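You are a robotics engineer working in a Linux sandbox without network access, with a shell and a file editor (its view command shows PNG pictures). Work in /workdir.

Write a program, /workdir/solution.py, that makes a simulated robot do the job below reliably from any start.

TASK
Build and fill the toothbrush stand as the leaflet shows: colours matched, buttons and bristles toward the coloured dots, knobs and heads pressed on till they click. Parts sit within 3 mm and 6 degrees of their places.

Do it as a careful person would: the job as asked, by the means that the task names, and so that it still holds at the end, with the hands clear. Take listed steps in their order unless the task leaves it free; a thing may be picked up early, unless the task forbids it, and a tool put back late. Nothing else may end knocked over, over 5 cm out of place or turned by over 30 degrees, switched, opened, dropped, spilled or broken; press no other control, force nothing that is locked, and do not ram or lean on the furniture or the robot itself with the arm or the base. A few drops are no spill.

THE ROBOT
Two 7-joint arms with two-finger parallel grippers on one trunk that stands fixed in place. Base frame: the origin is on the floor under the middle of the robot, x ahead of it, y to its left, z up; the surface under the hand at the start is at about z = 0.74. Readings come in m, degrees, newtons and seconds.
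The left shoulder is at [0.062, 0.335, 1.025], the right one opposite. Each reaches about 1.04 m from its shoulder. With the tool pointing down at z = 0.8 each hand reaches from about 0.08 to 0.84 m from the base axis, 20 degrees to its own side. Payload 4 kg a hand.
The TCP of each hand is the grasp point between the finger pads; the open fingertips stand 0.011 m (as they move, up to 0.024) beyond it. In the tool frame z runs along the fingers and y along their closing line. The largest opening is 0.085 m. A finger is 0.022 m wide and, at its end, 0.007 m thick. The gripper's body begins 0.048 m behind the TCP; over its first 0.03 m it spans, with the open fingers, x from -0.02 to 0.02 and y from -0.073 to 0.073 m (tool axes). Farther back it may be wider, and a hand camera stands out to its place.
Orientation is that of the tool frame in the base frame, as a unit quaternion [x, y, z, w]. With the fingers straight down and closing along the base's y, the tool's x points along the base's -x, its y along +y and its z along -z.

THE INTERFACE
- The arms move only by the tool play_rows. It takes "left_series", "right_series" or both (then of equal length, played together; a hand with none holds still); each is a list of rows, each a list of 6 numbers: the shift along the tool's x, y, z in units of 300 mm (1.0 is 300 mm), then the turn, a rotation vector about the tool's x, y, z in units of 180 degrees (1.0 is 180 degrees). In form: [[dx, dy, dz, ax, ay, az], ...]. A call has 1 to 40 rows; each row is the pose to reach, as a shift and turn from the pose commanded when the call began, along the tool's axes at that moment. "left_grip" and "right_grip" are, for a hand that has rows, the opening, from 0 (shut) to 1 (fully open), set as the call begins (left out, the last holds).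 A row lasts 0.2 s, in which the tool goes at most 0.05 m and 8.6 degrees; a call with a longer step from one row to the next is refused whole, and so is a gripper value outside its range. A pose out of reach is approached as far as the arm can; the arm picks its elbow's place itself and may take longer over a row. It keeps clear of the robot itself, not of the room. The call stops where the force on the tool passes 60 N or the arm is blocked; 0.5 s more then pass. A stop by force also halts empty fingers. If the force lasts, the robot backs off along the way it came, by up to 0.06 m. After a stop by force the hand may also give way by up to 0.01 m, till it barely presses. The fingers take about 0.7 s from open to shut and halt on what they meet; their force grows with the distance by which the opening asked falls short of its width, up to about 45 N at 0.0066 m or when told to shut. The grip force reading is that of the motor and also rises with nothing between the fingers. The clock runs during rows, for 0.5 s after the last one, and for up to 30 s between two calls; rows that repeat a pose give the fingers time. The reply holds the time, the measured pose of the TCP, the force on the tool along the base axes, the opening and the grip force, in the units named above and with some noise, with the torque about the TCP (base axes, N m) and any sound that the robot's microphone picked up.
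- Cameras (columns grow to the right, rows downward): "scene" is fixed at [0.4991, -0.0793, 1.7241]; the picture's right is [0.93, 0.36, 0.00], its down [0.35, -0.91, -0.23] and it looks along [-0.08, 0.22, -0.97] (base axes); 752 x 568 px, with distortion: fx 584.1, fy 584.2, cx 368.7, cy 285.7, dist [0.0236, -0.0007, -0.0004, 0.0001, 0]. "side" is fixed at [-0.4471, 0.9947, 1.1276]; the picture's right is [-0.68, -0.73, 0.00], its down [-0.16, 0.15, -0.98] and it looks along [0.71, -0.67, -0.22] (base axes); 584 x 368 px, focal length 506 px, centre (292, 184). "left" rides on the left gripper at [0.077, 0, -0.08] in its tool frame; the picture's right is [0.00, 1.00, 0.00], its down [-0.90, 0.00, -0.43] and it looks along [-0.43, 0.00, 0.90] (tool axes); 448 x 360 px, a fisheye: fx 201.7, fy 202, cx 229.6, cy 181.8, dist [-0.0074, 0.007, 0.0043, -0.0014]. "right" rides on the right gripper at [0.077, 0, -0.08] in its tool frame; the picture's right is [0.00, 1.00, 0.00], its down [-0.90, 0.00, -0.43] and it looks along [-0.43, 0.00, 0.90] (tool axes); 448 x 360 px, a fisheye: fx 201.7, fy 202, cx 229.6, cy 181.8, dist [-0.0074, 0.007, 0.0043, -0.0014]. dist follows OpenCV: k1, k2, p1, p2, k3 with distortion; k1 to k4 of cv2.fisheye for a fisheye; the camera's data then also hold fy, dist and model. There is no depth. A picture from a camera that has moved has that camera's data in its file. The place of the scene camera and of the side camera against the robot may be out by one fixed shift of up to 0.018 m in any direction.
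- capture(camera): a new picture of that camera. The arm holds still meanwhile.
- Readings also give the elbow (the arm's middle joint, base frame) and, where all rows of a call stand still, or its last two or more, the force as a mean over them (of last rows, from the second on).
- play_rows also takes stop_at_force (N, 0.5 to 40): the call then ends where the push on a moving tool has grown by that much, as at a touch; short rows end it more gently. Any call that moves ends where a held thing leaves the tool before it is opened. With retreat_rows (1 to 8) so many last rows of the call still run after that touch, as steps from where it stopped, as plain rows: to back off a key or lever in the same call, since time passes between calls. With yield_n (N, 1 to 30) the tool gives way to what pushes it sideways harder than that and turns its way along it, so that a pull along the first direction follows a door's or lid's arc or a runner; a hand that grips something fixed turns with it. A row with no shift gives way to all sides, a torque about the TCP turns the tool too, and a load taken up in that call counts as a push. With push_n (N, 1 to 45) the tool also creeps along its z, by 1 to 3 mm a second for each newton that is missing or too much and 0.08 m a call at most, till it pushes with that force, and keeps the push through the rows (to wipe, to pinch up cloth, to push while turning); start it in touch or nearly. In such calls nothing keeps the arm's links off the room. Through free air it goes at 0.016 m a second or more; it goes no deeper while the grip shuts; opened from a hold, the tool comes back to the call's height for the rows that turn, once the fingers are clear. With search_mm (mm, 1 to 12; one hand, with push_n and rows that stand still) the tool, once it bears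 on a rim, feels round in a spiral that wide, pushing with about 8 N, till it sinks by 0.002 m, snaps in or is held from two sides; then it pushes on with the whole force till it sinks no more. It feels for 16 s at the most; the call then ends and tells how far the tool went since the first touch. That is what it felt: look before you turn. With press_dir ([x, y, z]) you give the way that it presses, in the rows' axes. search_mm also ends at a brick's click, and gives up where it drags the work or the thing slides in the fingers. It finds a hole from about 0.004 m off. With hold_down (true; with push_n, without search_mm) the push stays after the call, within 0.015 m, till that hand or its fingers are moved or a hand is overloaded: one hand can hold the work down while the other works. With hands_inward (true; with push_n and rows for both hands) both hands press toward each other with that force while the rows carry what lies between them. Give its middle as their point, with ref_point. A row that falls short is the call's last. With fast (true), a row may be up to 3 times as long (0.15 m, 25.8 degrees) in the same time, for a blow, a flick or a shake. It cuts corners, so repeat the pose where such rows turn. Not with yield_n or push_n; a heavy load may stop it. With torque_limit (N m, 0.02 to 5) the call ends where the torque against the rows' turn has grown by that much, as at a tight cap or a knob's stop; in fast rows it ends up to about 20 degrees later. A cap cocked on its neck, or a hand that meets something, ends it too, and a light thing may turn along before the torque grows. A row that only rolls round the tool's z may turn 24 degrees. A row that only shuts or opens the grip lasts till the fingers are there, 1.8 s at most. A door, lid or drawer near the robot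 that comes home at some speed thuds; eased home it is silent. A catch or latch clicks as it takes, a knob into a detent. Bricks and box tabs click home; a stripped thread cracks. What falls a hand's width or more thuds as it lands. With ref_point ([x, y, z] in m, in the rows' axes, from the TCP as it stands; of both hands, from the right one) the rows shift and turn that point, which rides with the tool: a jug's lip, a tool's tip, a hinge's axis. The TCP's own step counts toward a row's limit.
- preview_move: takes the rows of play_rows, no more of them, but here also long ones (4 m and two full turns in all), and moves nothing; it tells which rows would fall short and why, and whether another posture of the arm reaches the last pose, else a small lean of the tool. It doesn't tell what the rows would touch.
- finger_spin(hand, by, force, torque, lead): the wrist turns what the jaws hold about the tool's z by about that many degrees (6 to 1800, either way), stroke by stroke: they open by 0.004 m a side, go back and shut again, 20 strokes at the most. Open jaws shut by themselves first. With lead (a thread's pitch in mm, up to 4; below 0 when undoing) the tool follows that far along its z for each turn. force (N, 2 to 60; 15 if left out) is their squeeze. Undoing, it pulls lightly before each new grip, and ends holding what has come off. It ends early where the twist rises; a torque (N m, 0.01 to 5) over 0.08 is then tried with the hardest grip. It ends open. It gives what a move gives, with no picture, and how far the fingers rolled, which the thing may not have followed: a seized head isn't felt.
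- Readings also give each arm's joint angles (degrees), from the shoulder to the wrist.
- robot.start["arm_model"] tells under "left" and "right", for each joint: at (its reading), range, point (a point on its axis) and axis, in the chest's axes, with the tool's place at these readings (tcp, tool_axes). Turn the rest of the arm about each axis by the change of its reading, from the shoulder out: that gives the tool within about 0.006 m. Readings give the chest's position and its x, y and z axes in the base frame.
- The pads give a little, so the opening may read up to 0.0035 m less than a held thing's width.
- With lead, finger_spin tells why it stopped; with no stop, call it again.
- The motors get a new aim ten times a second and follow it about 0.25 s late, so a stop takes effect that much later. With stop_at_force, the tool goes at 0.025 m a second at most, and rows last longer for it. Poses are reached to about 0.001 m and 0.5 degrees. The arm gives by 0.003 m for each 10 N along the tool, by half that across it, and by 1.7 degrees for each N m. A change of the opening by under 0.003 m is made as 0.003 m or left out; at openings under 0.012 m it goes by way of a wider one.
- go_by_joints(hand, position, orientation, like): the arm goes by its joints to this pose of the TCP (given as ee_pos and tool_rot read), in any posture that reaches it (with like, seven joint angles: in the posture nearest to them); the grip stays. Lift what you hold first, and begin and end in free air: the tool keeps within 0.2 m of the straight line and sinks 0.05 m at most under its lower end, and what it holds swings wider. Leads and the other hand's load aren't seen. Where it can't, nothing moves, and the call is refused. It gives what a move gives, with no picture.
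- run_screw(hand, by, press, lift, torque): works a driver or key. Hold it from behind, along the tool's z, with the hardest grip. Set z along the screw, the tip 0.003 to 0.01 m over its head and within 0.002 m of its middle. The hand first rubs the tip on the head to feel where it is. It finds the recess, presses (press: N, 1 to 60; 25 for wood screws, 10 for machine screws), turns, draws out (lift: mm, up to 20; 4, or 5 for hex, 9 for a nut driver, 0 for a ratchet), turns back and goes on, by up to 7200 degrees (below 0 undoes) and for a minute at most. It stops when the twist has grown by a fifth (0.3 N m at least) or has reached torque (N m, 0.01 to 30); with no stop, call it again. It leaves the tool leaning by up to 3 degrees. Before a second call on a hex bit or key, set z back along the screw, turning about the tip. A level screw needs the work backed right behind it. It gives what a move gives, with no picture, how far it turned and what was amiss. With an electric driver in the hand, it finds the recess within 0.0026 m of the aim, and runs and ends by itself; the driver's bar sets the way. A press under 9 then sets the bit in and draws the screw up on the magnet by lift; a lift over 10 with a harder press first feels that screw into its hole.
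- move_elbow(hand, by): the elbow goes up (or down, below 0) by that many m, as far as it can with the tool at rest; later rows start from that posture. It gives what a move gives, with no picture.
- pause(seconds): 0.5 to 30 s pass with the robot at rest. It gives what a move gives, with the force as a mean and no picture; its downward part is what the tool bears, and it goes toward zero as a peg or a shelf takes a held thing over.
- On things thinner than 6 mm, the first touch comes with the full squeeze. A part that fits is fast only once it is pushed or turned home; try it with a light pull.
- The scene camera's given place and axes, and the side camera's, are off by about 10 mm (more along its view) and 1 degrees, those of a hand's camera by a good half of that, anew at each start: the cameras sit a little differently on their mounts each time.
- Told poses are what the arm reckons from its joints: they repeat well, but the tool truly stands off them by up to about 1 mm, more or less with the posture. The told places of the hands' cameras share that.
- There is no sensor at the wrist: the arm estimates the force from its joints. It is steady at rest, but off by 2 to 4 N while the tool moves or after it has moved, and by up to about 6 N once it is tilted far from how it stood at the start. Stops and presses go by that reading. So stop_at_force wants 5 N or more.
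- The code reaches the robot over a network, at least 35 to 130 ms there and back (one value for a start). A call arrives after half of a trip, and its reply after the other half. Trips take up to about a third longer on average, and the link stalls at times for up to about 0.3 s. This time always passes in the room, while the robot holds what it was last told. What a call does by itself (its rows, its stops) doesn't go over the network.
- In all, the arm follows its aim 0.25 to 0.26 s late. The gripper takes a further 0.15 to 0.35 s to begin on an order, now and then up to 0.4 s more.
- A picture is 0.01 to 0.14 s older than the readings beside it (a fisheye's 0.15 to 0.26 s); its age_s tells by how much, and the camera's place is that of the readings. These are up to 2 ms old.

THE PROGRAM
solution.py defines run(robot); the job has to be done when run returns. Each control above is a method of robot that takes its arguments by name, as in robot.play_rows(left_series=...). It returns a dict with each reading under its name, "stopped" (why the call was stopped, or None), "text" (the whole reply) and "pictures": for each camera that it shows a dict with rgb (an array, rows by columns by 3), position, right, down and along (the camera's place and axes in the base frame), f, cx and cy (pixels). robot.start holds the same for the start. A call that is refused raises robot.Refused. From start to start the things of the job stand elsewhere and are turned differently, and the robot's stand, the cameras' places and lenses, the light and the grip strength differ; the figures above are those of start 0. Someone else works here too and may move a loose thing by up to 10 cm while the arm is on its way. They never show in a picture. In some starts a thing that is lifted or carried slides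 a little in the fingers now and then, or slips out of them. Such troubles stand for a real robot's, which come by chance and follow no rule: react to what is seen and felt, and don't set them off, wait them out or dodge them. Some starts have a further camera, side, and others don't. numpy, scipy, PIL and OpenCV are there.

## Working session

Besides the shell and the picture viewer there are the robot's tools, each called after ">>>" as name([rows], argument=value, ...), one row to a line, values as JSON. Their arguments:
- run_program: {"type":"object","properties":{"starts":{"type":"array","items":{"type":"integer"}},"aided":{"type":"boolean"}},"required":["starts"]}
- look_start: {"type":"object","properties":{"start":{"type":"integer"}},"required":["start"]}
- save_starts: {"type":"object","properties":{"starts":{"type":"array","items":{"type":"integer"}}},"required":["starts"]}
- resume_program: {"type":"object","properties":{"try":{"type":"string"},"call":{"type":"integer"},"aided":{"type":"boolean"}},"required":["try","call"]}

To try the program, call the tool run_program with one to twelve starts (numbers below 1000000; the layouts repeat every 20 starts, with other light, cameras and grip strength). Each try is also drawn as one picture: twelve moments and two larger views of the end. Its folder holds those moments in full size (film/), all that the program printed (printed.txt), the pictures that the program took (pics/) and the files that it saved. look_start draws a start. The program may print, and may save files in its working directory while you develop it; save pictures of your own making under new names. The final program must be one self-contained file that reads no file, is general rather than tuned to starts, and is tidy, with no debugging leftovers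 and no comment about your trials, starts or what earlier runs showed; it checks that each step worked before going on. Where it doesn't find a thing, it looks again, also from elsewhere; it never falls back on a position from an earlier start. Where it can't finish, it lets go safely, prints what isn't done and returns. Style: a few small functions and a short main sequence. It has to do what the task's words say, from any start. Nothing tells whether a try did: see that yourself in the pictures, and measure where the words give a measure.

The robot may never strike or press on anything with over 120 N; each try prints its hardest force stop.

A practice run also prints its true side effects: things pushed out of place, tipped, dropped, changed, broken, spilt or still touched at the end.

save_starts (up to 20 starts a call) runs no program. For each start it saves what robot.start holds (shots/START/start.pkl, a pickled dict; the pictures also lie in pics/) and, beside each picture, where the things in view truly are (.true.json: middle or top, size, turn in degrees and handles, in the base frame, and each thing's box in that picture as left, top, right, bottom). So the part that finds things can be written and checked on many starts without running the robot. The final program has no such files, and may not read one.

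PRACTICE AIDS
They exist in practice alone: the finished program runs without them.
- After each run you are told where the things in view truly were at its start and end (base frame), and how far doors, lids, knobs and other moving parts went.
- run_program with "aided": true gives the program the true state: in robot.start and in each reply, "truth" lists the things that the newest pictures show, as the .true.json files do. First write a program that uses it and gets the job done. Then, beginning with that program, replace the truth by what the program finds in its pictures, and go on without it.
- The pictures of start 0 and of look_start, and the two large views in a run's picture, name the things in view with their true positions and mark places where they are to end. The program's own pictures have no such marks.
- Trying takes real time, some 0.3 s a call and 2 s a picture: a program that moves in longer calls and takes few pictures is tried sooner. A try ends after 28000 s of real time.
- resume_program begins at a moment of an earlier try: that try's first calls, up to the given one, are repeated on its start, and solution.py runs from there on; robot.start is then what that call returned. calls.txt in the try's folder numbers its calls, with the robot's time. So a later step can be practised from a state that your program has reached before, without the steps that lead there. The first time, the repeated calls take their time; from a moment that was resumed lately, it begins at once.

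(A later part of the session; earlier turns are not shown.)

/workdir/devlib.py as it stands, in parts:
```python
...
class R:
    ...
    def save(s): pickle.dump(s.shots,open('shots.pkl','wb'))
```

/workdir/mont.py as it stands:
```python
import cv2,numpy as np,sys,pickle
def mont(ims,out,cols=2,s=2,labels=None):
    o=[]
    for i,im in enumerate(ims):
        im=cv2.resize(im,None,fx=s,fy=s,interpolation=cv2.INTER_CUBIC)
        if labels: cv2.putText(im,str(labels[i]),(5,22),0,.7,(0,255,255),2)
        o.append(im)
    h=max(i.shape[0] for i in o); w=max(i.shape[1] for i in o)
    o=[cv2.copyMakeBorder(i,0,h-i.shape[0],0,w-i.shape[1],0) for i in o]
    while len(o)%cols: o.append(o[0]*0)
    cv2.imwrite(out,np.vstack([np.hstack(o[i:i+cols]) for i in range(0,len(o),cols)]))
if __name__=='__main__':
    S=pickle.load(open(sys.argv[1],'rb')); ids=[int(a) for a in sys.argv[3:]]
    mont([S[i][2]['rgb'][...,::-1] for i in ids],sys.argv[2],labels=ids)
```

```bash
cd /workdir; cut -c1-210 runs/005_start0/printed.txt | grep -v '^cap' | head -44; python3 mont.py runs/005_start0/shots.pkl v/a.png 10 11 14 26
```

```text
go left [0.45 0.5  1.05] err mm [-0.3 -0.3 -0.3] [-0.11 -0.11  0.  ] None 1.5 [20.3, 24.7, 66.3, 88.0, -22.9, 82.1, -132.8] [2.8, -0.3, 1.3] 0.0853 0.1
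go right [0.46 0.14 0.9 ] err mm [-0.2  0.3  0.3] [-0.23  0.23 -0.11] None 3.3 [49.0, 49.0, -1.2, 57.8, 1.0, 73.4, 129.9] [0.6, 1.2, -1.4] 0.0853 0.3
   pause moved [-0.3 -1.   0. ] [ 0.23 -0.11 -0.  ] [0.2, 0.7, -0.5]
go right [0.47 0.14 0.81] err mm [1.1 0.6 0.2] [ 0.    0.11 -0.11] None 5.6 [47.7, 55.4, -2.2, 62.0, 1.9, 62.7, 130.0] [-1.5, -1.9, -0.9] 0.0853 0.0
   pause moved [-0.4  0.4 -0.3] [0. 0. 0.] [-1.3, -1.6, -1.1]
go right [0.46 0.12 0.86] err mm [-0.2 -0.7  0.4] [ 0.4  -0.07  0.32] None 8.2 [68.3, 41.9, 15.7, 88.3, 17.1, 38.0, 110.0] [-0.7, 0.5, -1.2] 0.0853 0.0
   pause moved [ 0.1 -0.1 -0.4] [-0.09  0.   -0.14] [-0.4, 0.4, -1.4]
go right [0.42 0.1  0.9 ] err mm [-0.8  0.8  0.8] [-0.23 -0.07  0.03] None 11.2 [41.8, 49.4, -6.1, 59.4, -5.9, 82.0, 135.2] [1.2, -1.7, -1.6] 0.0853 0.1
   pause moved [-0.1 -0.4 -0.9] [-0.11  0.01  0.01] [1.1, -1.4, -2.5]
go right [0.44 0.17 0.84] err mm [0.8 0.5 0.1] [ 0.04 -0.11  0.03] None 14.3 [48.1, 54.4, -10.7, 59.1, 9.4, 67.1, 167.1] [-1.2, -1.4, -1.5] 0.0853 0.1
   pause moved [-0.2 -0.4  0.1] [0.11 0.04 0.  ] [-1.2, -0.8, -1.6]
go right [0.43 0.14 0.84] err mm [1.3 1.2 0.1] [ 0.08 -0.08 -2.59] None 17.9 [25.0, 83.4, -99.9, 66.5, 87.9, 101.6, 175.1] [0.5, -1.9, -0.1] 0.0853 0.0
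   pause moved [-0.4  0.2 -0.1] [0. 0. 0.] [0.6, -2.4, 0.0]
go right [0.41 0.14 0.84] err mm [20.8  1.4  0. ] [  0.06  -0.15 -47.59] None 19.8 [25.0, 83.3, -99.8, 66.5, 87.8, 101.6, 175.1] [0.5, -2.3, 0.0] 0.0853 0.2
   pause moved [0. 0. 0.] [0. 0. 0.] [0.6, -2.3, 0.1]
go right [0.42 0.1  0.86] err mm [ 10.8  41.4 -20. ] [  0.13  -0.13 -92.59] None 21.7 [25.0, 83.3, -99.8, 66.5, 87.8, 101.6, 175.1] [0.5, -2.3, 0.1] 0.0853 0.1
   pause moved [0. 0. 0.] [0. 0. 0.] [0.5, -2.4, 0.2]
go right [0.43 0.12 0.9 ] err mm [ 0.4 -0.4 -0.1] [ 0.03  0.17 -0.05] None 24.2 [9.5, 84.2, -110.6, 87.0, 87.7, 90.9, 172.0] [0.0, -1.8, -0.1] 0.0853 0.1
   pause moved [ 0.1  0.  -0.1] [0. 0. 0.] [-0.3, -1.7, -0.1]
go right [0.46 0.1  0.96] err mm [-0.4  0.4  0.8] [-0.11  0.11  0.  ] None 28.3 [21.1, 66.0, -89.1, 58.9, 68.6, 101.6, 98.0] [1.0, -2.3, -1.8] 0.0853 0.1
   pause moved [ 0.2 -0.1 -0.5] [0.   0.   0.23] [0.9, -2.1, -2.0]
go right [0.68 0.03 0.9 ] err mm [0.  1.1 1.2] [-0.09 -0.03  0.21] None 31.2 [9.6, 67.6, -71.7, 83.2, 111.1, 77.3, 82.9] [0.4, -0.2, -1.6] 0.0853 0.1
   pause moved [ 0.2 -0.6 -0.3] [ 0.19 -0.11 -0.17] [-0.1, -0.4, -1.5]
go right [0.69 0.15 0.9 ] err mm [ 0.4 -1.3 -0.7] [-0.34  0.33 -0.39] None 33.5 [27.0, 72.9, -69.4, 57.8, 109.7, 78.3, 91.8] [0.7, -2.9, -0.7] 0.0853 0.1
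   pause moved [0.1 0.5 0.1] [ 0.27 -0.26  0.24] [1.7, -3.3, -0.2]
go right [0.7  0.03 0.97] err mm [ 0.  -1.3  0.1] [-0.15 -0.03  0.05] None 36.1 [10.0, 62.5, -70.0, 84.7, 116.3, 78.0, 80.1] [0.3, 1.1, 0.1] 0.0853 0.0
   pause moved [-0.7  1.1 -0.6] [ 0.11 -0.   -0.2 ] [0.7, 2.2, -0.9]
go right [0.6  0.05 0.96] err mm [-0.2  0.2  0.4] [0.23 0.   0.23] None 39.4 [21.3, 68.3, -82.6, 32.5, 71.9, 104.2, 125.6] [2.5, -1.4, -2.1] 0.0853 0.1
   pause moved [ 0.3 -0.2  0.3] [-0.11 -0.11 -0.  ] [2.6, -1.2, -2.1]
go right [0.564 0.04  0.89 ] err mm [-0.3 -1.  -0.6] [-0.23  0.    0.11] None 41.7 [13.1, 72.3, -85.1, 55.1, 72.7, 96.4, 111.7] [0.2, -1.0, 1.6] 0.0853 0.1
   pause moved [0.  0.4 0. ] [-0.    0.23 -0.  ] [0.7, -0.5, 1.2]
go right [0.564 0.04  0.89 ] err mm [ 0.3  0.7 -0.3] [ 0.23 -0.12 -4.24] None 45.4 [14.2, 80.5, -104.4, 55.2, 90.4, 107.1, 175.2] [0.6, -2.0, -0.4] 0.0853 0.1
   pause moved [ 0.2 -0.1  0.5] [-0.1  -0.06 -0.  ] [0.7, -2.0, -0.4]
go right [0.564 0.06  0.9  ] err mm [-0.1  0.1  0.5] [ 0.09 -0.21 -0.03] None 47.9 [-4.4, 87.0, -110.2, 87.0, 94.8, 81.0, 167.2] [-0.4, -1.9, -1.0] 0.0853 0.1
   pause moved [ 0.2 -0.2 -0.6] [-0.13  0.18  0.03] [-0.2, -1.7, -1.2]
go right [0.564 0.04  0.92 ] err mm [ -0.6  19.  -18.9] [ 28.03  13.18 -81.98] None 50.0 [-3.7, 86.3, -110.1, 84.0, 92.1, 82.3, 175.3] [0.5, -1.0, 0.2] 0.0853 0.0
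   pause moved [-0.1 -0.6  0.1] [0. 0. 0.] [0.7, -1.0, 0.2]
go right [0.52 0.   0.92] err mm [ 43.3  58.4 -18.8] [  14.46   40.12 -168.71] None 52.0 [-3.8, 86.3, -110.1, 84.1, 92.1, 82.3, 175.3] [0.8, -1.0, 0.3] 0.0853 0.1
   pause moved [0. 0. 0.] [0. 0. 0.] [0.8, -0.9, 0.2]
go right [0.54 0.02 0.9 ] err mm [23.3 38.4  1.2] [   5.71   11.45 -173.62] None 53.9 [-3.8, 86.3, -110.1, 84.1, 92.1, 82.3, 175.3] [0.9, -1.0, 0.3] 0.0853 0.0
   pause moved [0. 0. 0.] [0. 0. 0.] [0.8, -0.9, 0.2]
go right [ 0.52 -0.1   0.95] err mm [ 43.3 158.4 -48.8] [  14.46   40.12 -168.71] None 55.8 [-3.8, 86.3, -110.1, 84.1, 92.1, 82.3, 175.3] [0.9, -1.0, 0.2] 0.0853 0.1
   pause moved [0. 0. 0.] [0. 0. 0.] [0.8, -0.9, 0.2]
go right [ 0.5  -0.1   0.88] err mm [ 63.3 158.4  21.2] [  26.59   18.75 -101.44] None 57.7 [-3.8, 86.3, -110.1, 84.1, 92.1, 82.3, 175.3] [0.8, -1.0, 0.2] 0.0853 0.1
```

View /workdir/v/a.png

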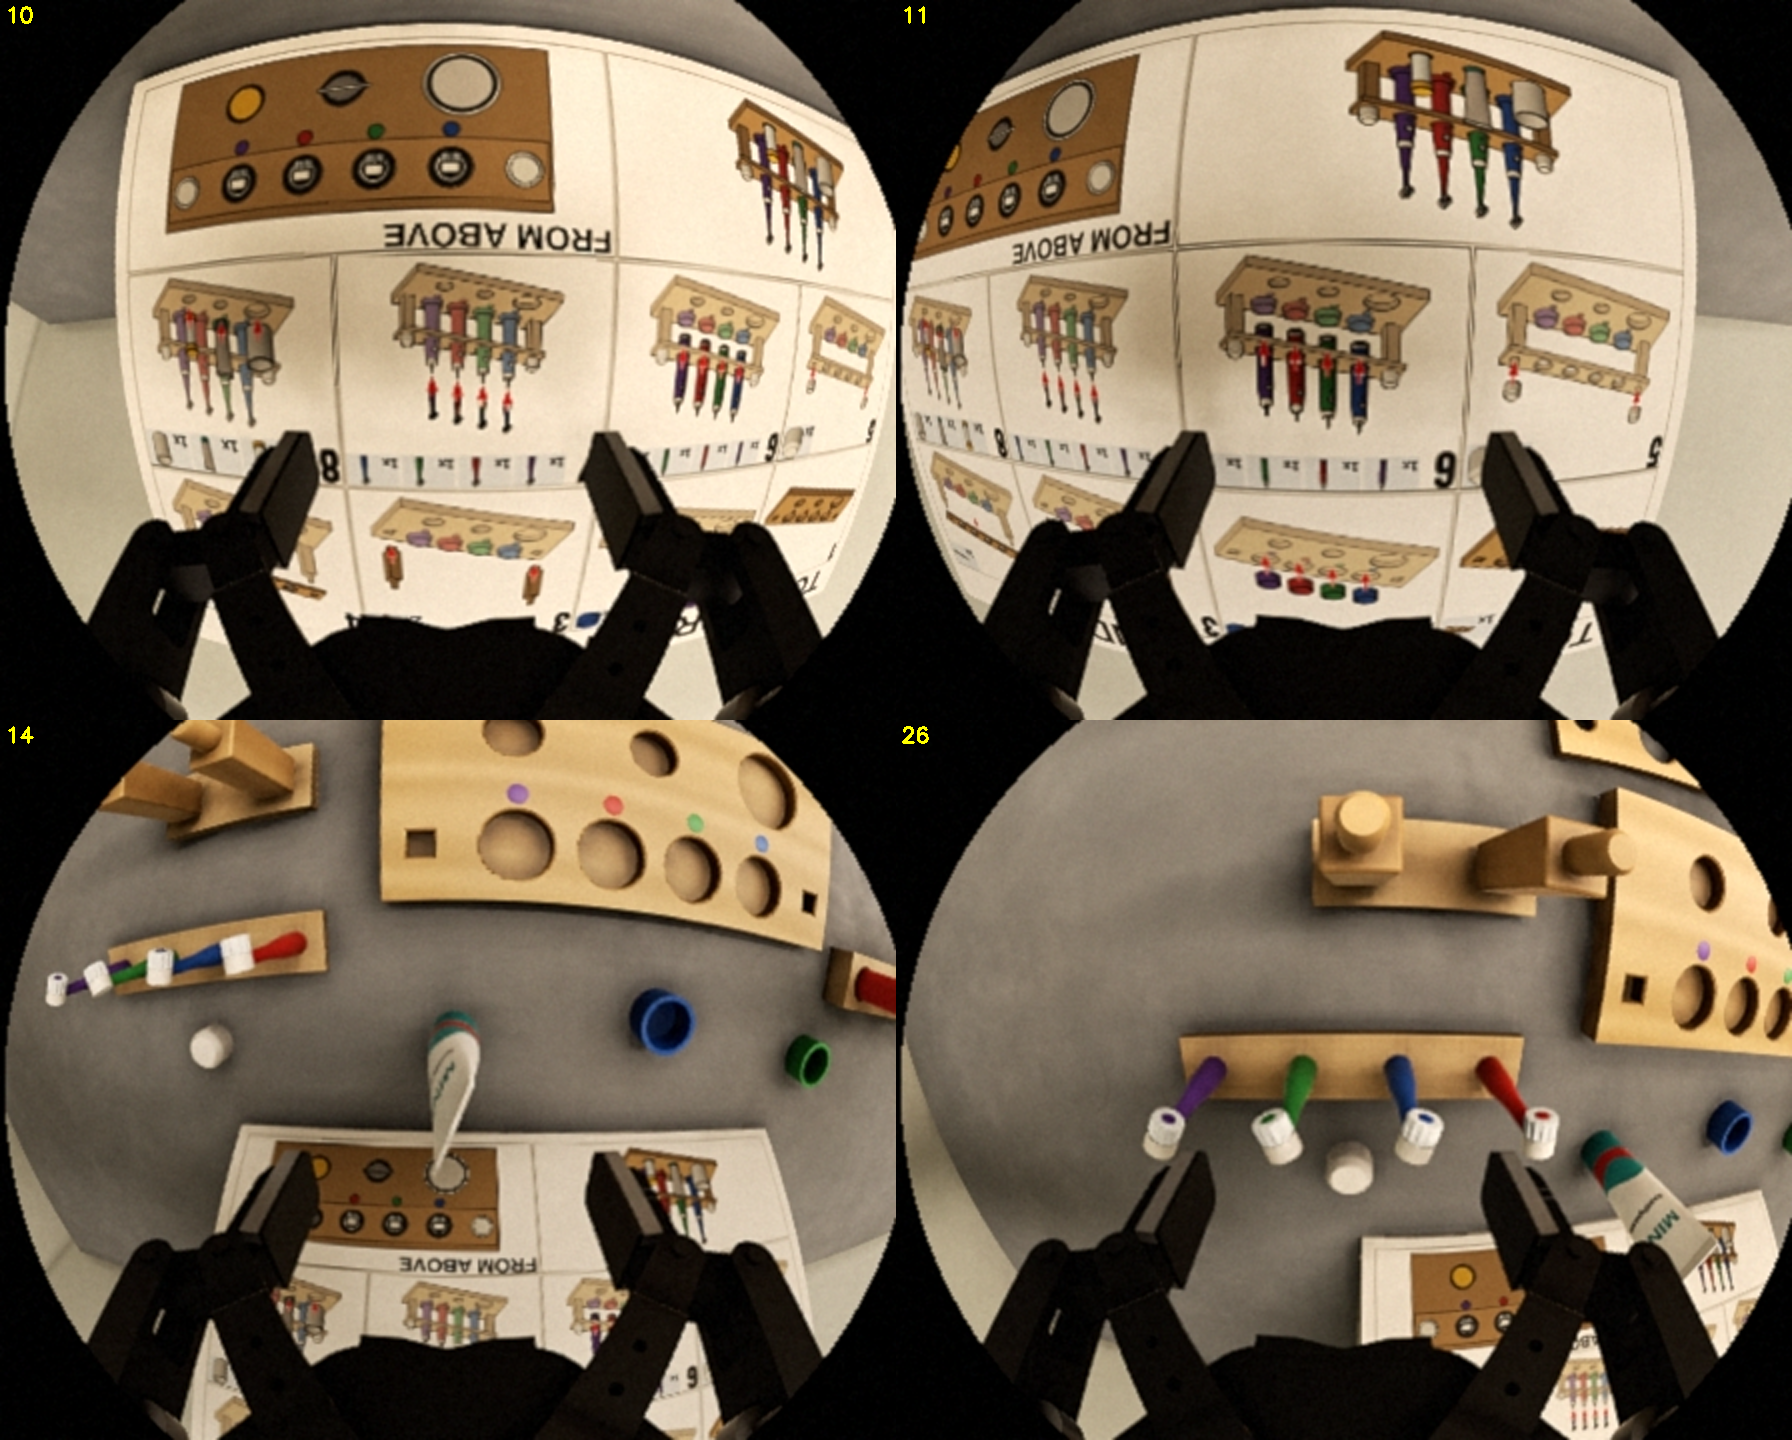

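View /workdir/runs/005_start0/film.png

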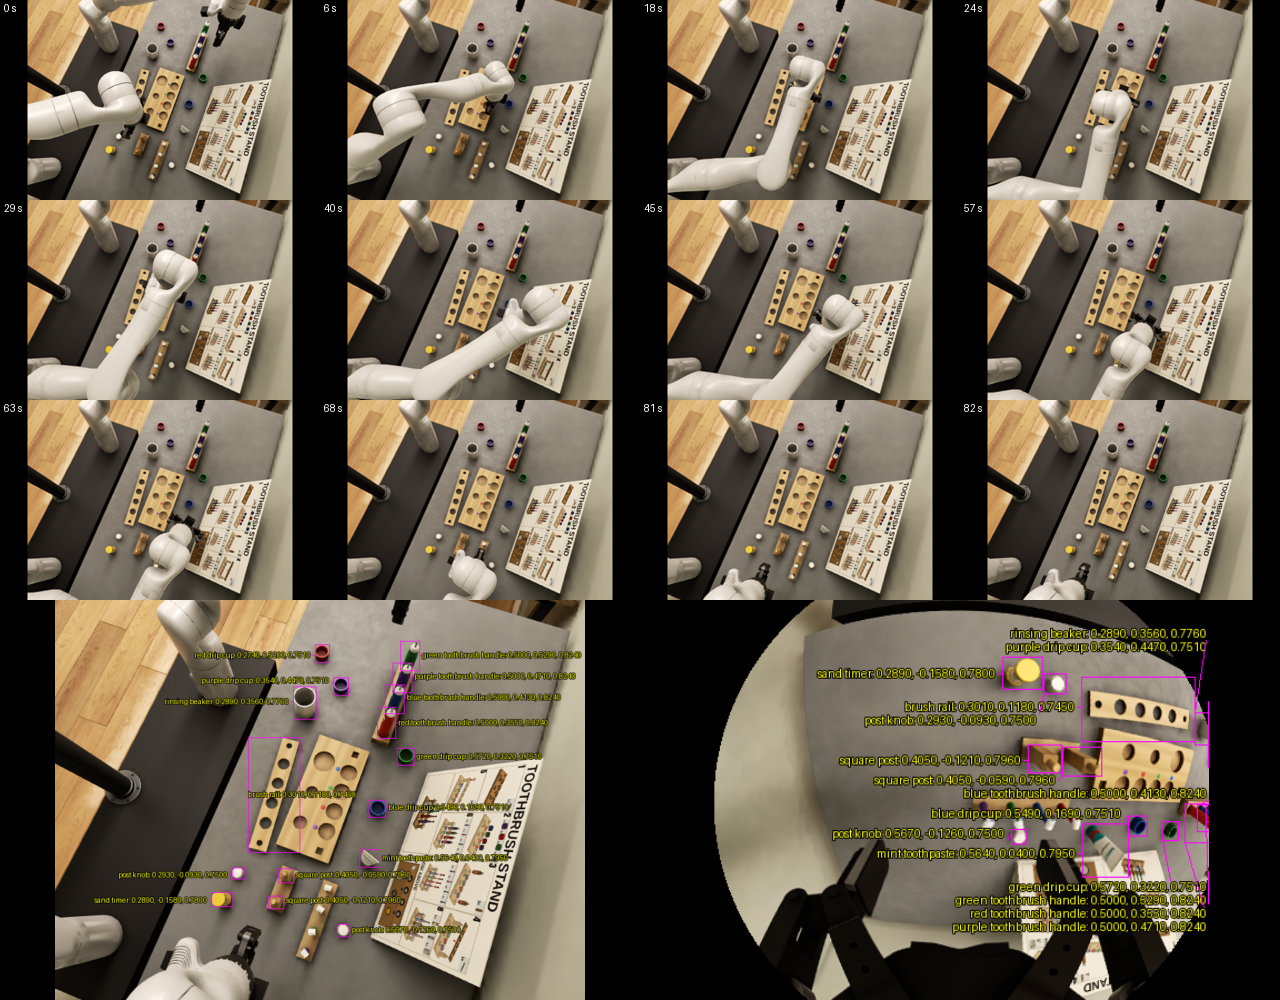

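```bash
cd /workdir; cat > geo.py <<'E'
import numpy as np, cv2, pickle
from scipy.spatial.transform import Rotation as Rot
from scipy.optimize import least_squares
from scipy.ndimage import map_coordinates
class View:
    def __init__(s,pic,mount=np.zeros(6)):
        s.pic=pic; s.rgb=pic['rgb']
        A=np.array([pic['right'],pic['down'],pic['along']],float).T
        u,_,vt=np.linalg.svd(A); s.R0=u@vt; s.t0=np.array(pic['position'],float)
        s.f=np.array([pic['f'],pic.get('fy',pic['f'])]); s.c=np.array([pic['cx'],pic['cy']],float); s.k=np.array(pic.get('dist',np.zeros(5)),float)
        s.fish=pic.get('model')=='fisheye'
        s.set(mount)
    def set(s,m):
        s.R=s.R0@Rot.from_rotvec(m[3:6]).as_matrix(); s.t=s.t0+s.R0@m[:3]
    def proj(s,P):
        q=(np.asarray(P,float)-s.t)@s.R
        if s.fish:
            r=np.hypot(q[...,0],q[...,1])+1e-12; th=np.arctan2(r,q[...,2]); t2=th*th;k=s.k
            return q[...,:2]*(th*(1+t2*(k[0]+t2*(k[1]+t2*(k[2]+t2*k[3]))))/r)[...,None]*s.f+s.c
        x=q[...,:2]/q[...,2:]; r2=(x*x).sum(-1)[...,None]
        return x*(1+s.k[0]*r2+s.k[1]*r2*r2)*s.f+s.c
    def ray(s,uv):
        x=(np.asarray(uv,float)-s.c)/s.f; rd=np.hypot(x[...,0],x[...,1])+1e-12; th=rd.copy();k=s.k
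        for _ in range(8):
            t2=th*th; th=rd/(1+t2*(k[0]+t2*(k[1]+t2*(k[2]+t2*k[3]))))
        return np.concatenate([x*(np.sin(th)/rd)[...,None],np.cos(th)[...,None]],-1)@s.R.T
    def onz(s,uv,z):
        d=s.ray(uv); return s.t+d*((z-s.t[2])/d[...,2])[...,None]
    def plane(s,o,a,b,na,nb):
        P=np.asarray(o)+np.arange(na)[None,:,None]*np.asarray(a)+np.arange(nb)[:,None,None]*np.asarray(b)
        uv=s.proj(P).astype(np.float32)
        return cv2.remap(s.rgb,uv[...,0],uv[...,1],cv2.INTER_CUBIC)
def load(run): return pickle.load(open(f'runs/{run}/shots.pkl','rb'))
E
cat > t1.py <<'E'
from geo import *
S=[s for s in load('004_start0')[:6]]+[s for s in load('005_start0')[:10]]
V=[View(s[2]) for s in S]
def dots(v,guess):
    out=[]
    lab=cv2.cvtColor(v.rgb,cv2.COLOR_RGB2Lab).astype(float)
    for g in v.proj(guess):
        x,y=g.round().astype(int); r=int(201*.02/np.linalg.norm(guess[1]-v.t))
        if x-r<0 or y-r<0 or x+r>=448: out.append([np.nan]*2); continue
        p=lab[y-r:y+r+1,x-r:x+r+1,1:]; d=np.linalg.norm(p-np.median(p.reshape(-1,2),0),axis=2)
        rg=v.rgb[y-r:y+r+1,x-r:x+r+1].astype(float)
        m=(d>.55*d.max()); n,l,st,c=cv2.connectedComponentsWithStats(m.astype(np.uint8))
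        i=l.flat[d.argmax()]; mm=cv2.dilate((l==i).astype(np.uint8),np.ones((3,3)))>0
        w=np.clip(d/d.max()*1.6-.3,0,1)*mm; yy,xx=np.mgrid[:d.shape[0],:d.shape[1]]
        out.append([x-r+(w*xx).sum()/w.sum(),y-r+(w*yy).sum()/w.sum()])
    return np.array(out)
g=V[2].onz(np.array([[127,147],[200,144],[281,144.5],[348,148]]),.76); print(g)
D=[dots(v,g) for v in V]
def res(x):
    r=[]
    for v,d in zip(V,D):
        v.set(x[:6]); r.append(np.nan_to_num(v.proj(x[6:].reshape(4,3))-d))
    return np.array(r).ravel()
o=least_squares(res,np.r_[np.zeros(6),g.ravel()],loss='soft_l1',f_scale=.5,x_scale=.001)
print(o.x[:3]*1e3,np.degrees(o.x[3:6])); print(o.x[6:].reshape(4,3).round(4)); print(res(o.x).reshape(len(V),8).round(1))
np.save('mount0r.npy',o.x[:6])
from mont import mont
z=o.x[8::3].mean()
ims=[V[i].plane([.34,-.03,z],[0,.00025,0],[.00025,0,0],1360,720)[...,::-1] for i in (7,10)]
mont(ims,'v/a.png',cols=1,s=1)
E
python3 t1.py
```

```text
[[0.42361089 0.07130264 0.76      ]
 [0.42378733 0.12128381 0.76      ]
 [0.42385983 0.17121392 0.76      ]
 [0.42384619 0.2208969  0.76      ]]
[ 1.59079044  2.07369276 -4.13294068] [-0.12273209  0.36808703  0.10161328]
[[0.4253 0.0705 0.759 ]
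 [0.4256 0.1226 0.7587]
 [0.4258 0.1748 0.7588]
 [0.4258 0.2269 0.7593]]
[[-0.4 -0.4 -0.4 -0.5 -0.3 -0.3 -0.4 -0.5]
 [-0.3 -0.3 -0.5 -0.3 -0.7 -0.3 -1.  -0.3]
 [ 0.1 -0.  -0.1  0.1 -0.5 -0.1 -0.7 -0.2]
 [-0.1 -0.1  0.2 -0.1  0.4  0.1  0.2 -0. ]
 [-0.1 -0.2  0.1 -0.4  0.3 -0.3  0.   0. ]
 [ 0.1  0.2  0.4  0.2  0.5  0.4  0.8  0.4]
 [-0.   0.1  0.   0.1 -0.   0.2  0.1  0.2]
 [ 0.   0.1 -0.1  0.2 -0.2  0.1 -0.2  0.1]
 [ 0.3 -0.1  0.5  0.   0.5  0.1  0.5  0.2]
 [ 0.1 -0.1 -0.  -0.1 -0.   0.  -0.  -0. ]
 [-0.3  0.2 -0.2  0.2 -0.1  0.3  0.1  0.2]
 [ 0.1  0.1  0.2 -0.   0.2 -0.1  0.1  0. ]
 [-0.   0.1 -0.  -0.   0.2 -0.1  0.   0. ]
 [-0.   0.  -0.  -0.   0.1 -0.   0.  -0. ]
 [-0.2 -0.1 -0.1 -0.2 -0.1 -0.1 -0.1  0.1]
 [ 0.1  0.1  0.2  0.1  0.1  0.3  0.2  0.3]]
```

View /workdir/v/a.png

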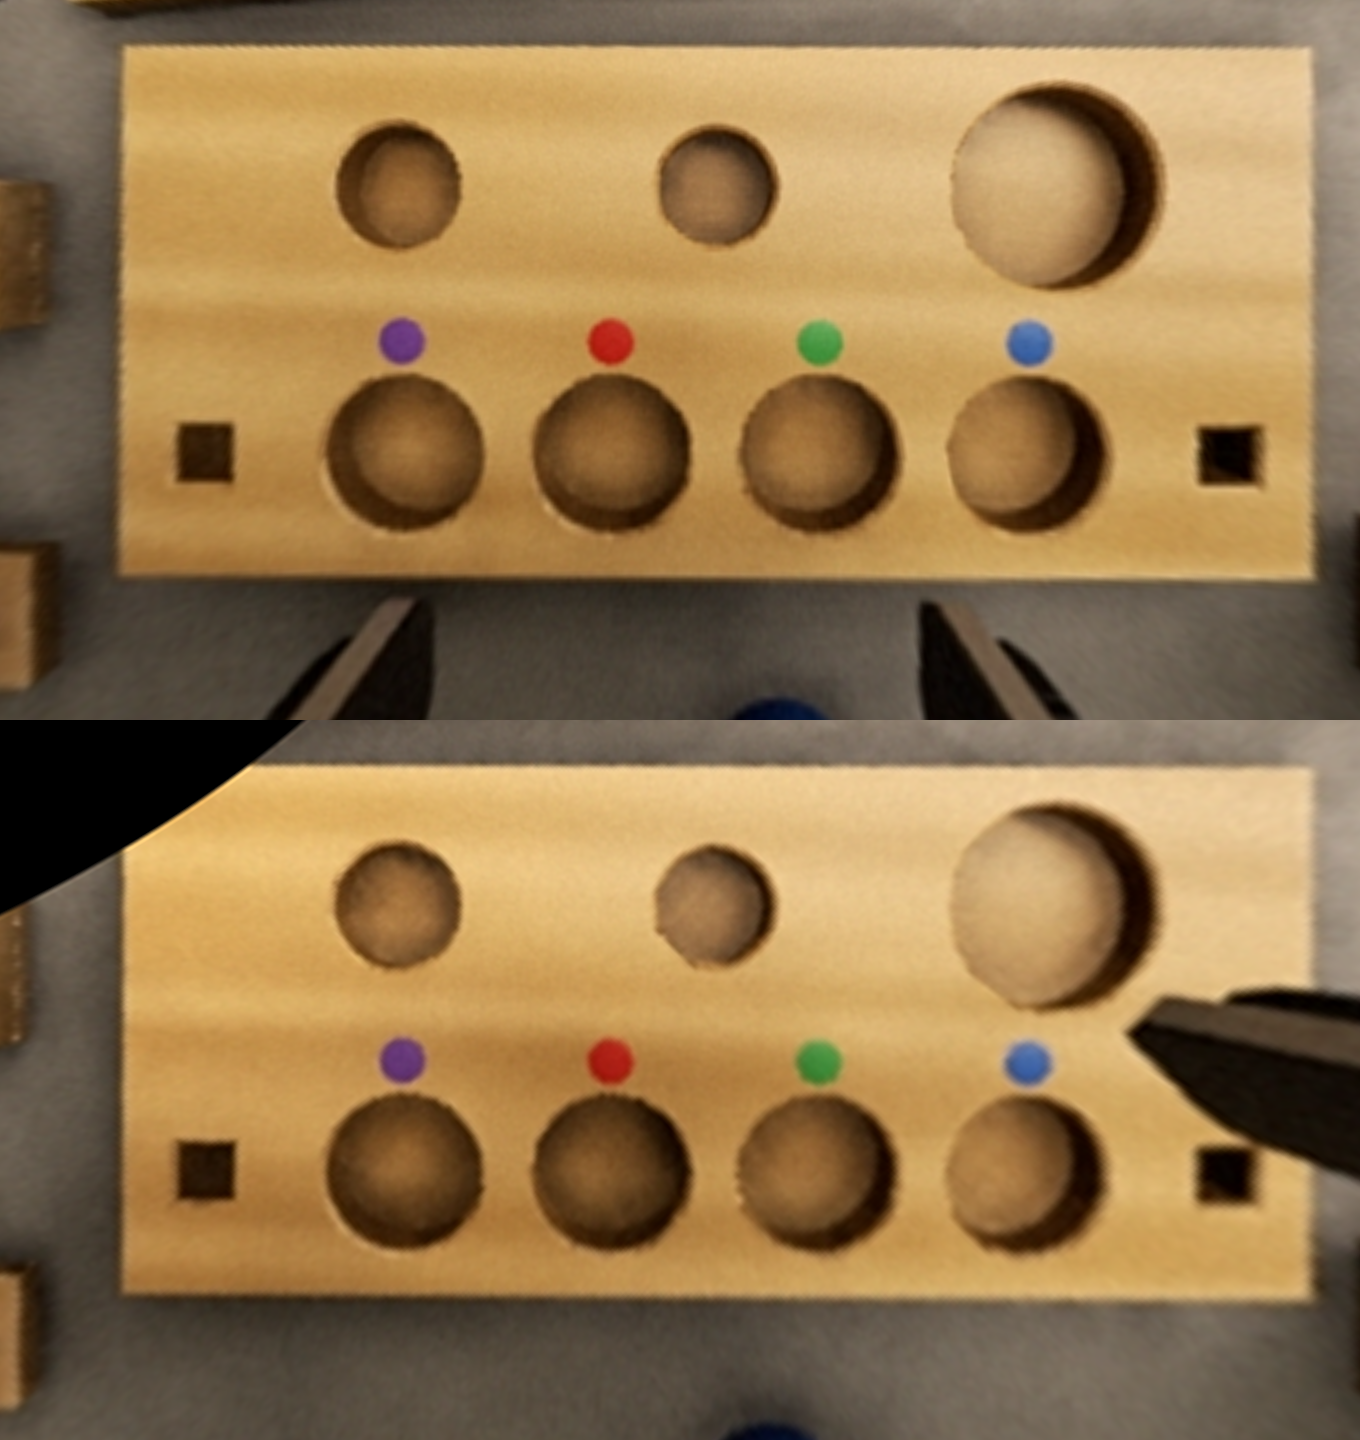

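```bash
cd /workdir; cat >> geo.py <<'E'
def elev(v,xy,z0,z1,w=.03,res=.0002,grid=.01):
    d=np.r_[np.array(xy)-v.t[:2],0]; d/=np.linalg.norm(d); a=np.array([d[1],-d[0],0])
    im=v.plane(np.r_[xy,z1]-a*w,a*res,[0,0,-res],int(2*w/res),int((z1-z0)/res))[...,::-1].copy()
    for z in np.arange(np.ceil(z0/grid)*grid,z1,grid):
        y=int((z1-z)/res); cv2.line(im,(0,y),(12,y),(0,255,255),1); cv2.putText(im,'%d'%round(z*1e3),(12,y+4),0,.4,(0,255,255),1)
    for x in np.arange(-.03,.031,.01):
        X=int((x+w)/res); cv2.line(im,(X,0),(X,10),(0,255,255),1); cv2.line(im,(X,im.shape[0]-10),(X,im.shape[0]),(0,255,255),1)
    return im
E
cat > t2.py <<'E'
from geo import *
from mont import mont
m=np.load('mount0r.npy')
A=[View(s[2],m) for s in load('004_start0')]; B=[View(s[2],m) for s in load('005_start0')]
ims=[elev(A[13],[.405,-.121],.735,.91),elev(A[13],[.5,-.12],.735,.91),elev(A[2],[.5,.355],.735,.91),elev(View(load('004_start0')[22][2]),[.5,.413],.735,.91),elev(A[11],[.564,.04],.735,.91),elev(B[29],[.289,-.158],.735,.91)]
mont(ims,'v/a.png',cols=6,s=1)
ims=[A[16].plane([.26,-.04,.75],[0,.00025,0],[.00025,0,0],1360,320)[...,::-1], B[26].plane([.46,-.24,.752],[0,.00025,0],[.00025,0,0],1360,320)[...,::-1], B[26].plane([.46,-.24,.82],[0,.00025,0],[.00025,0,0],1360,320)[...,::-1]]
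mont(ims,'v/b.png',cols=1,s=1)
E
python3 t2.py
```

```text
(no output)
```

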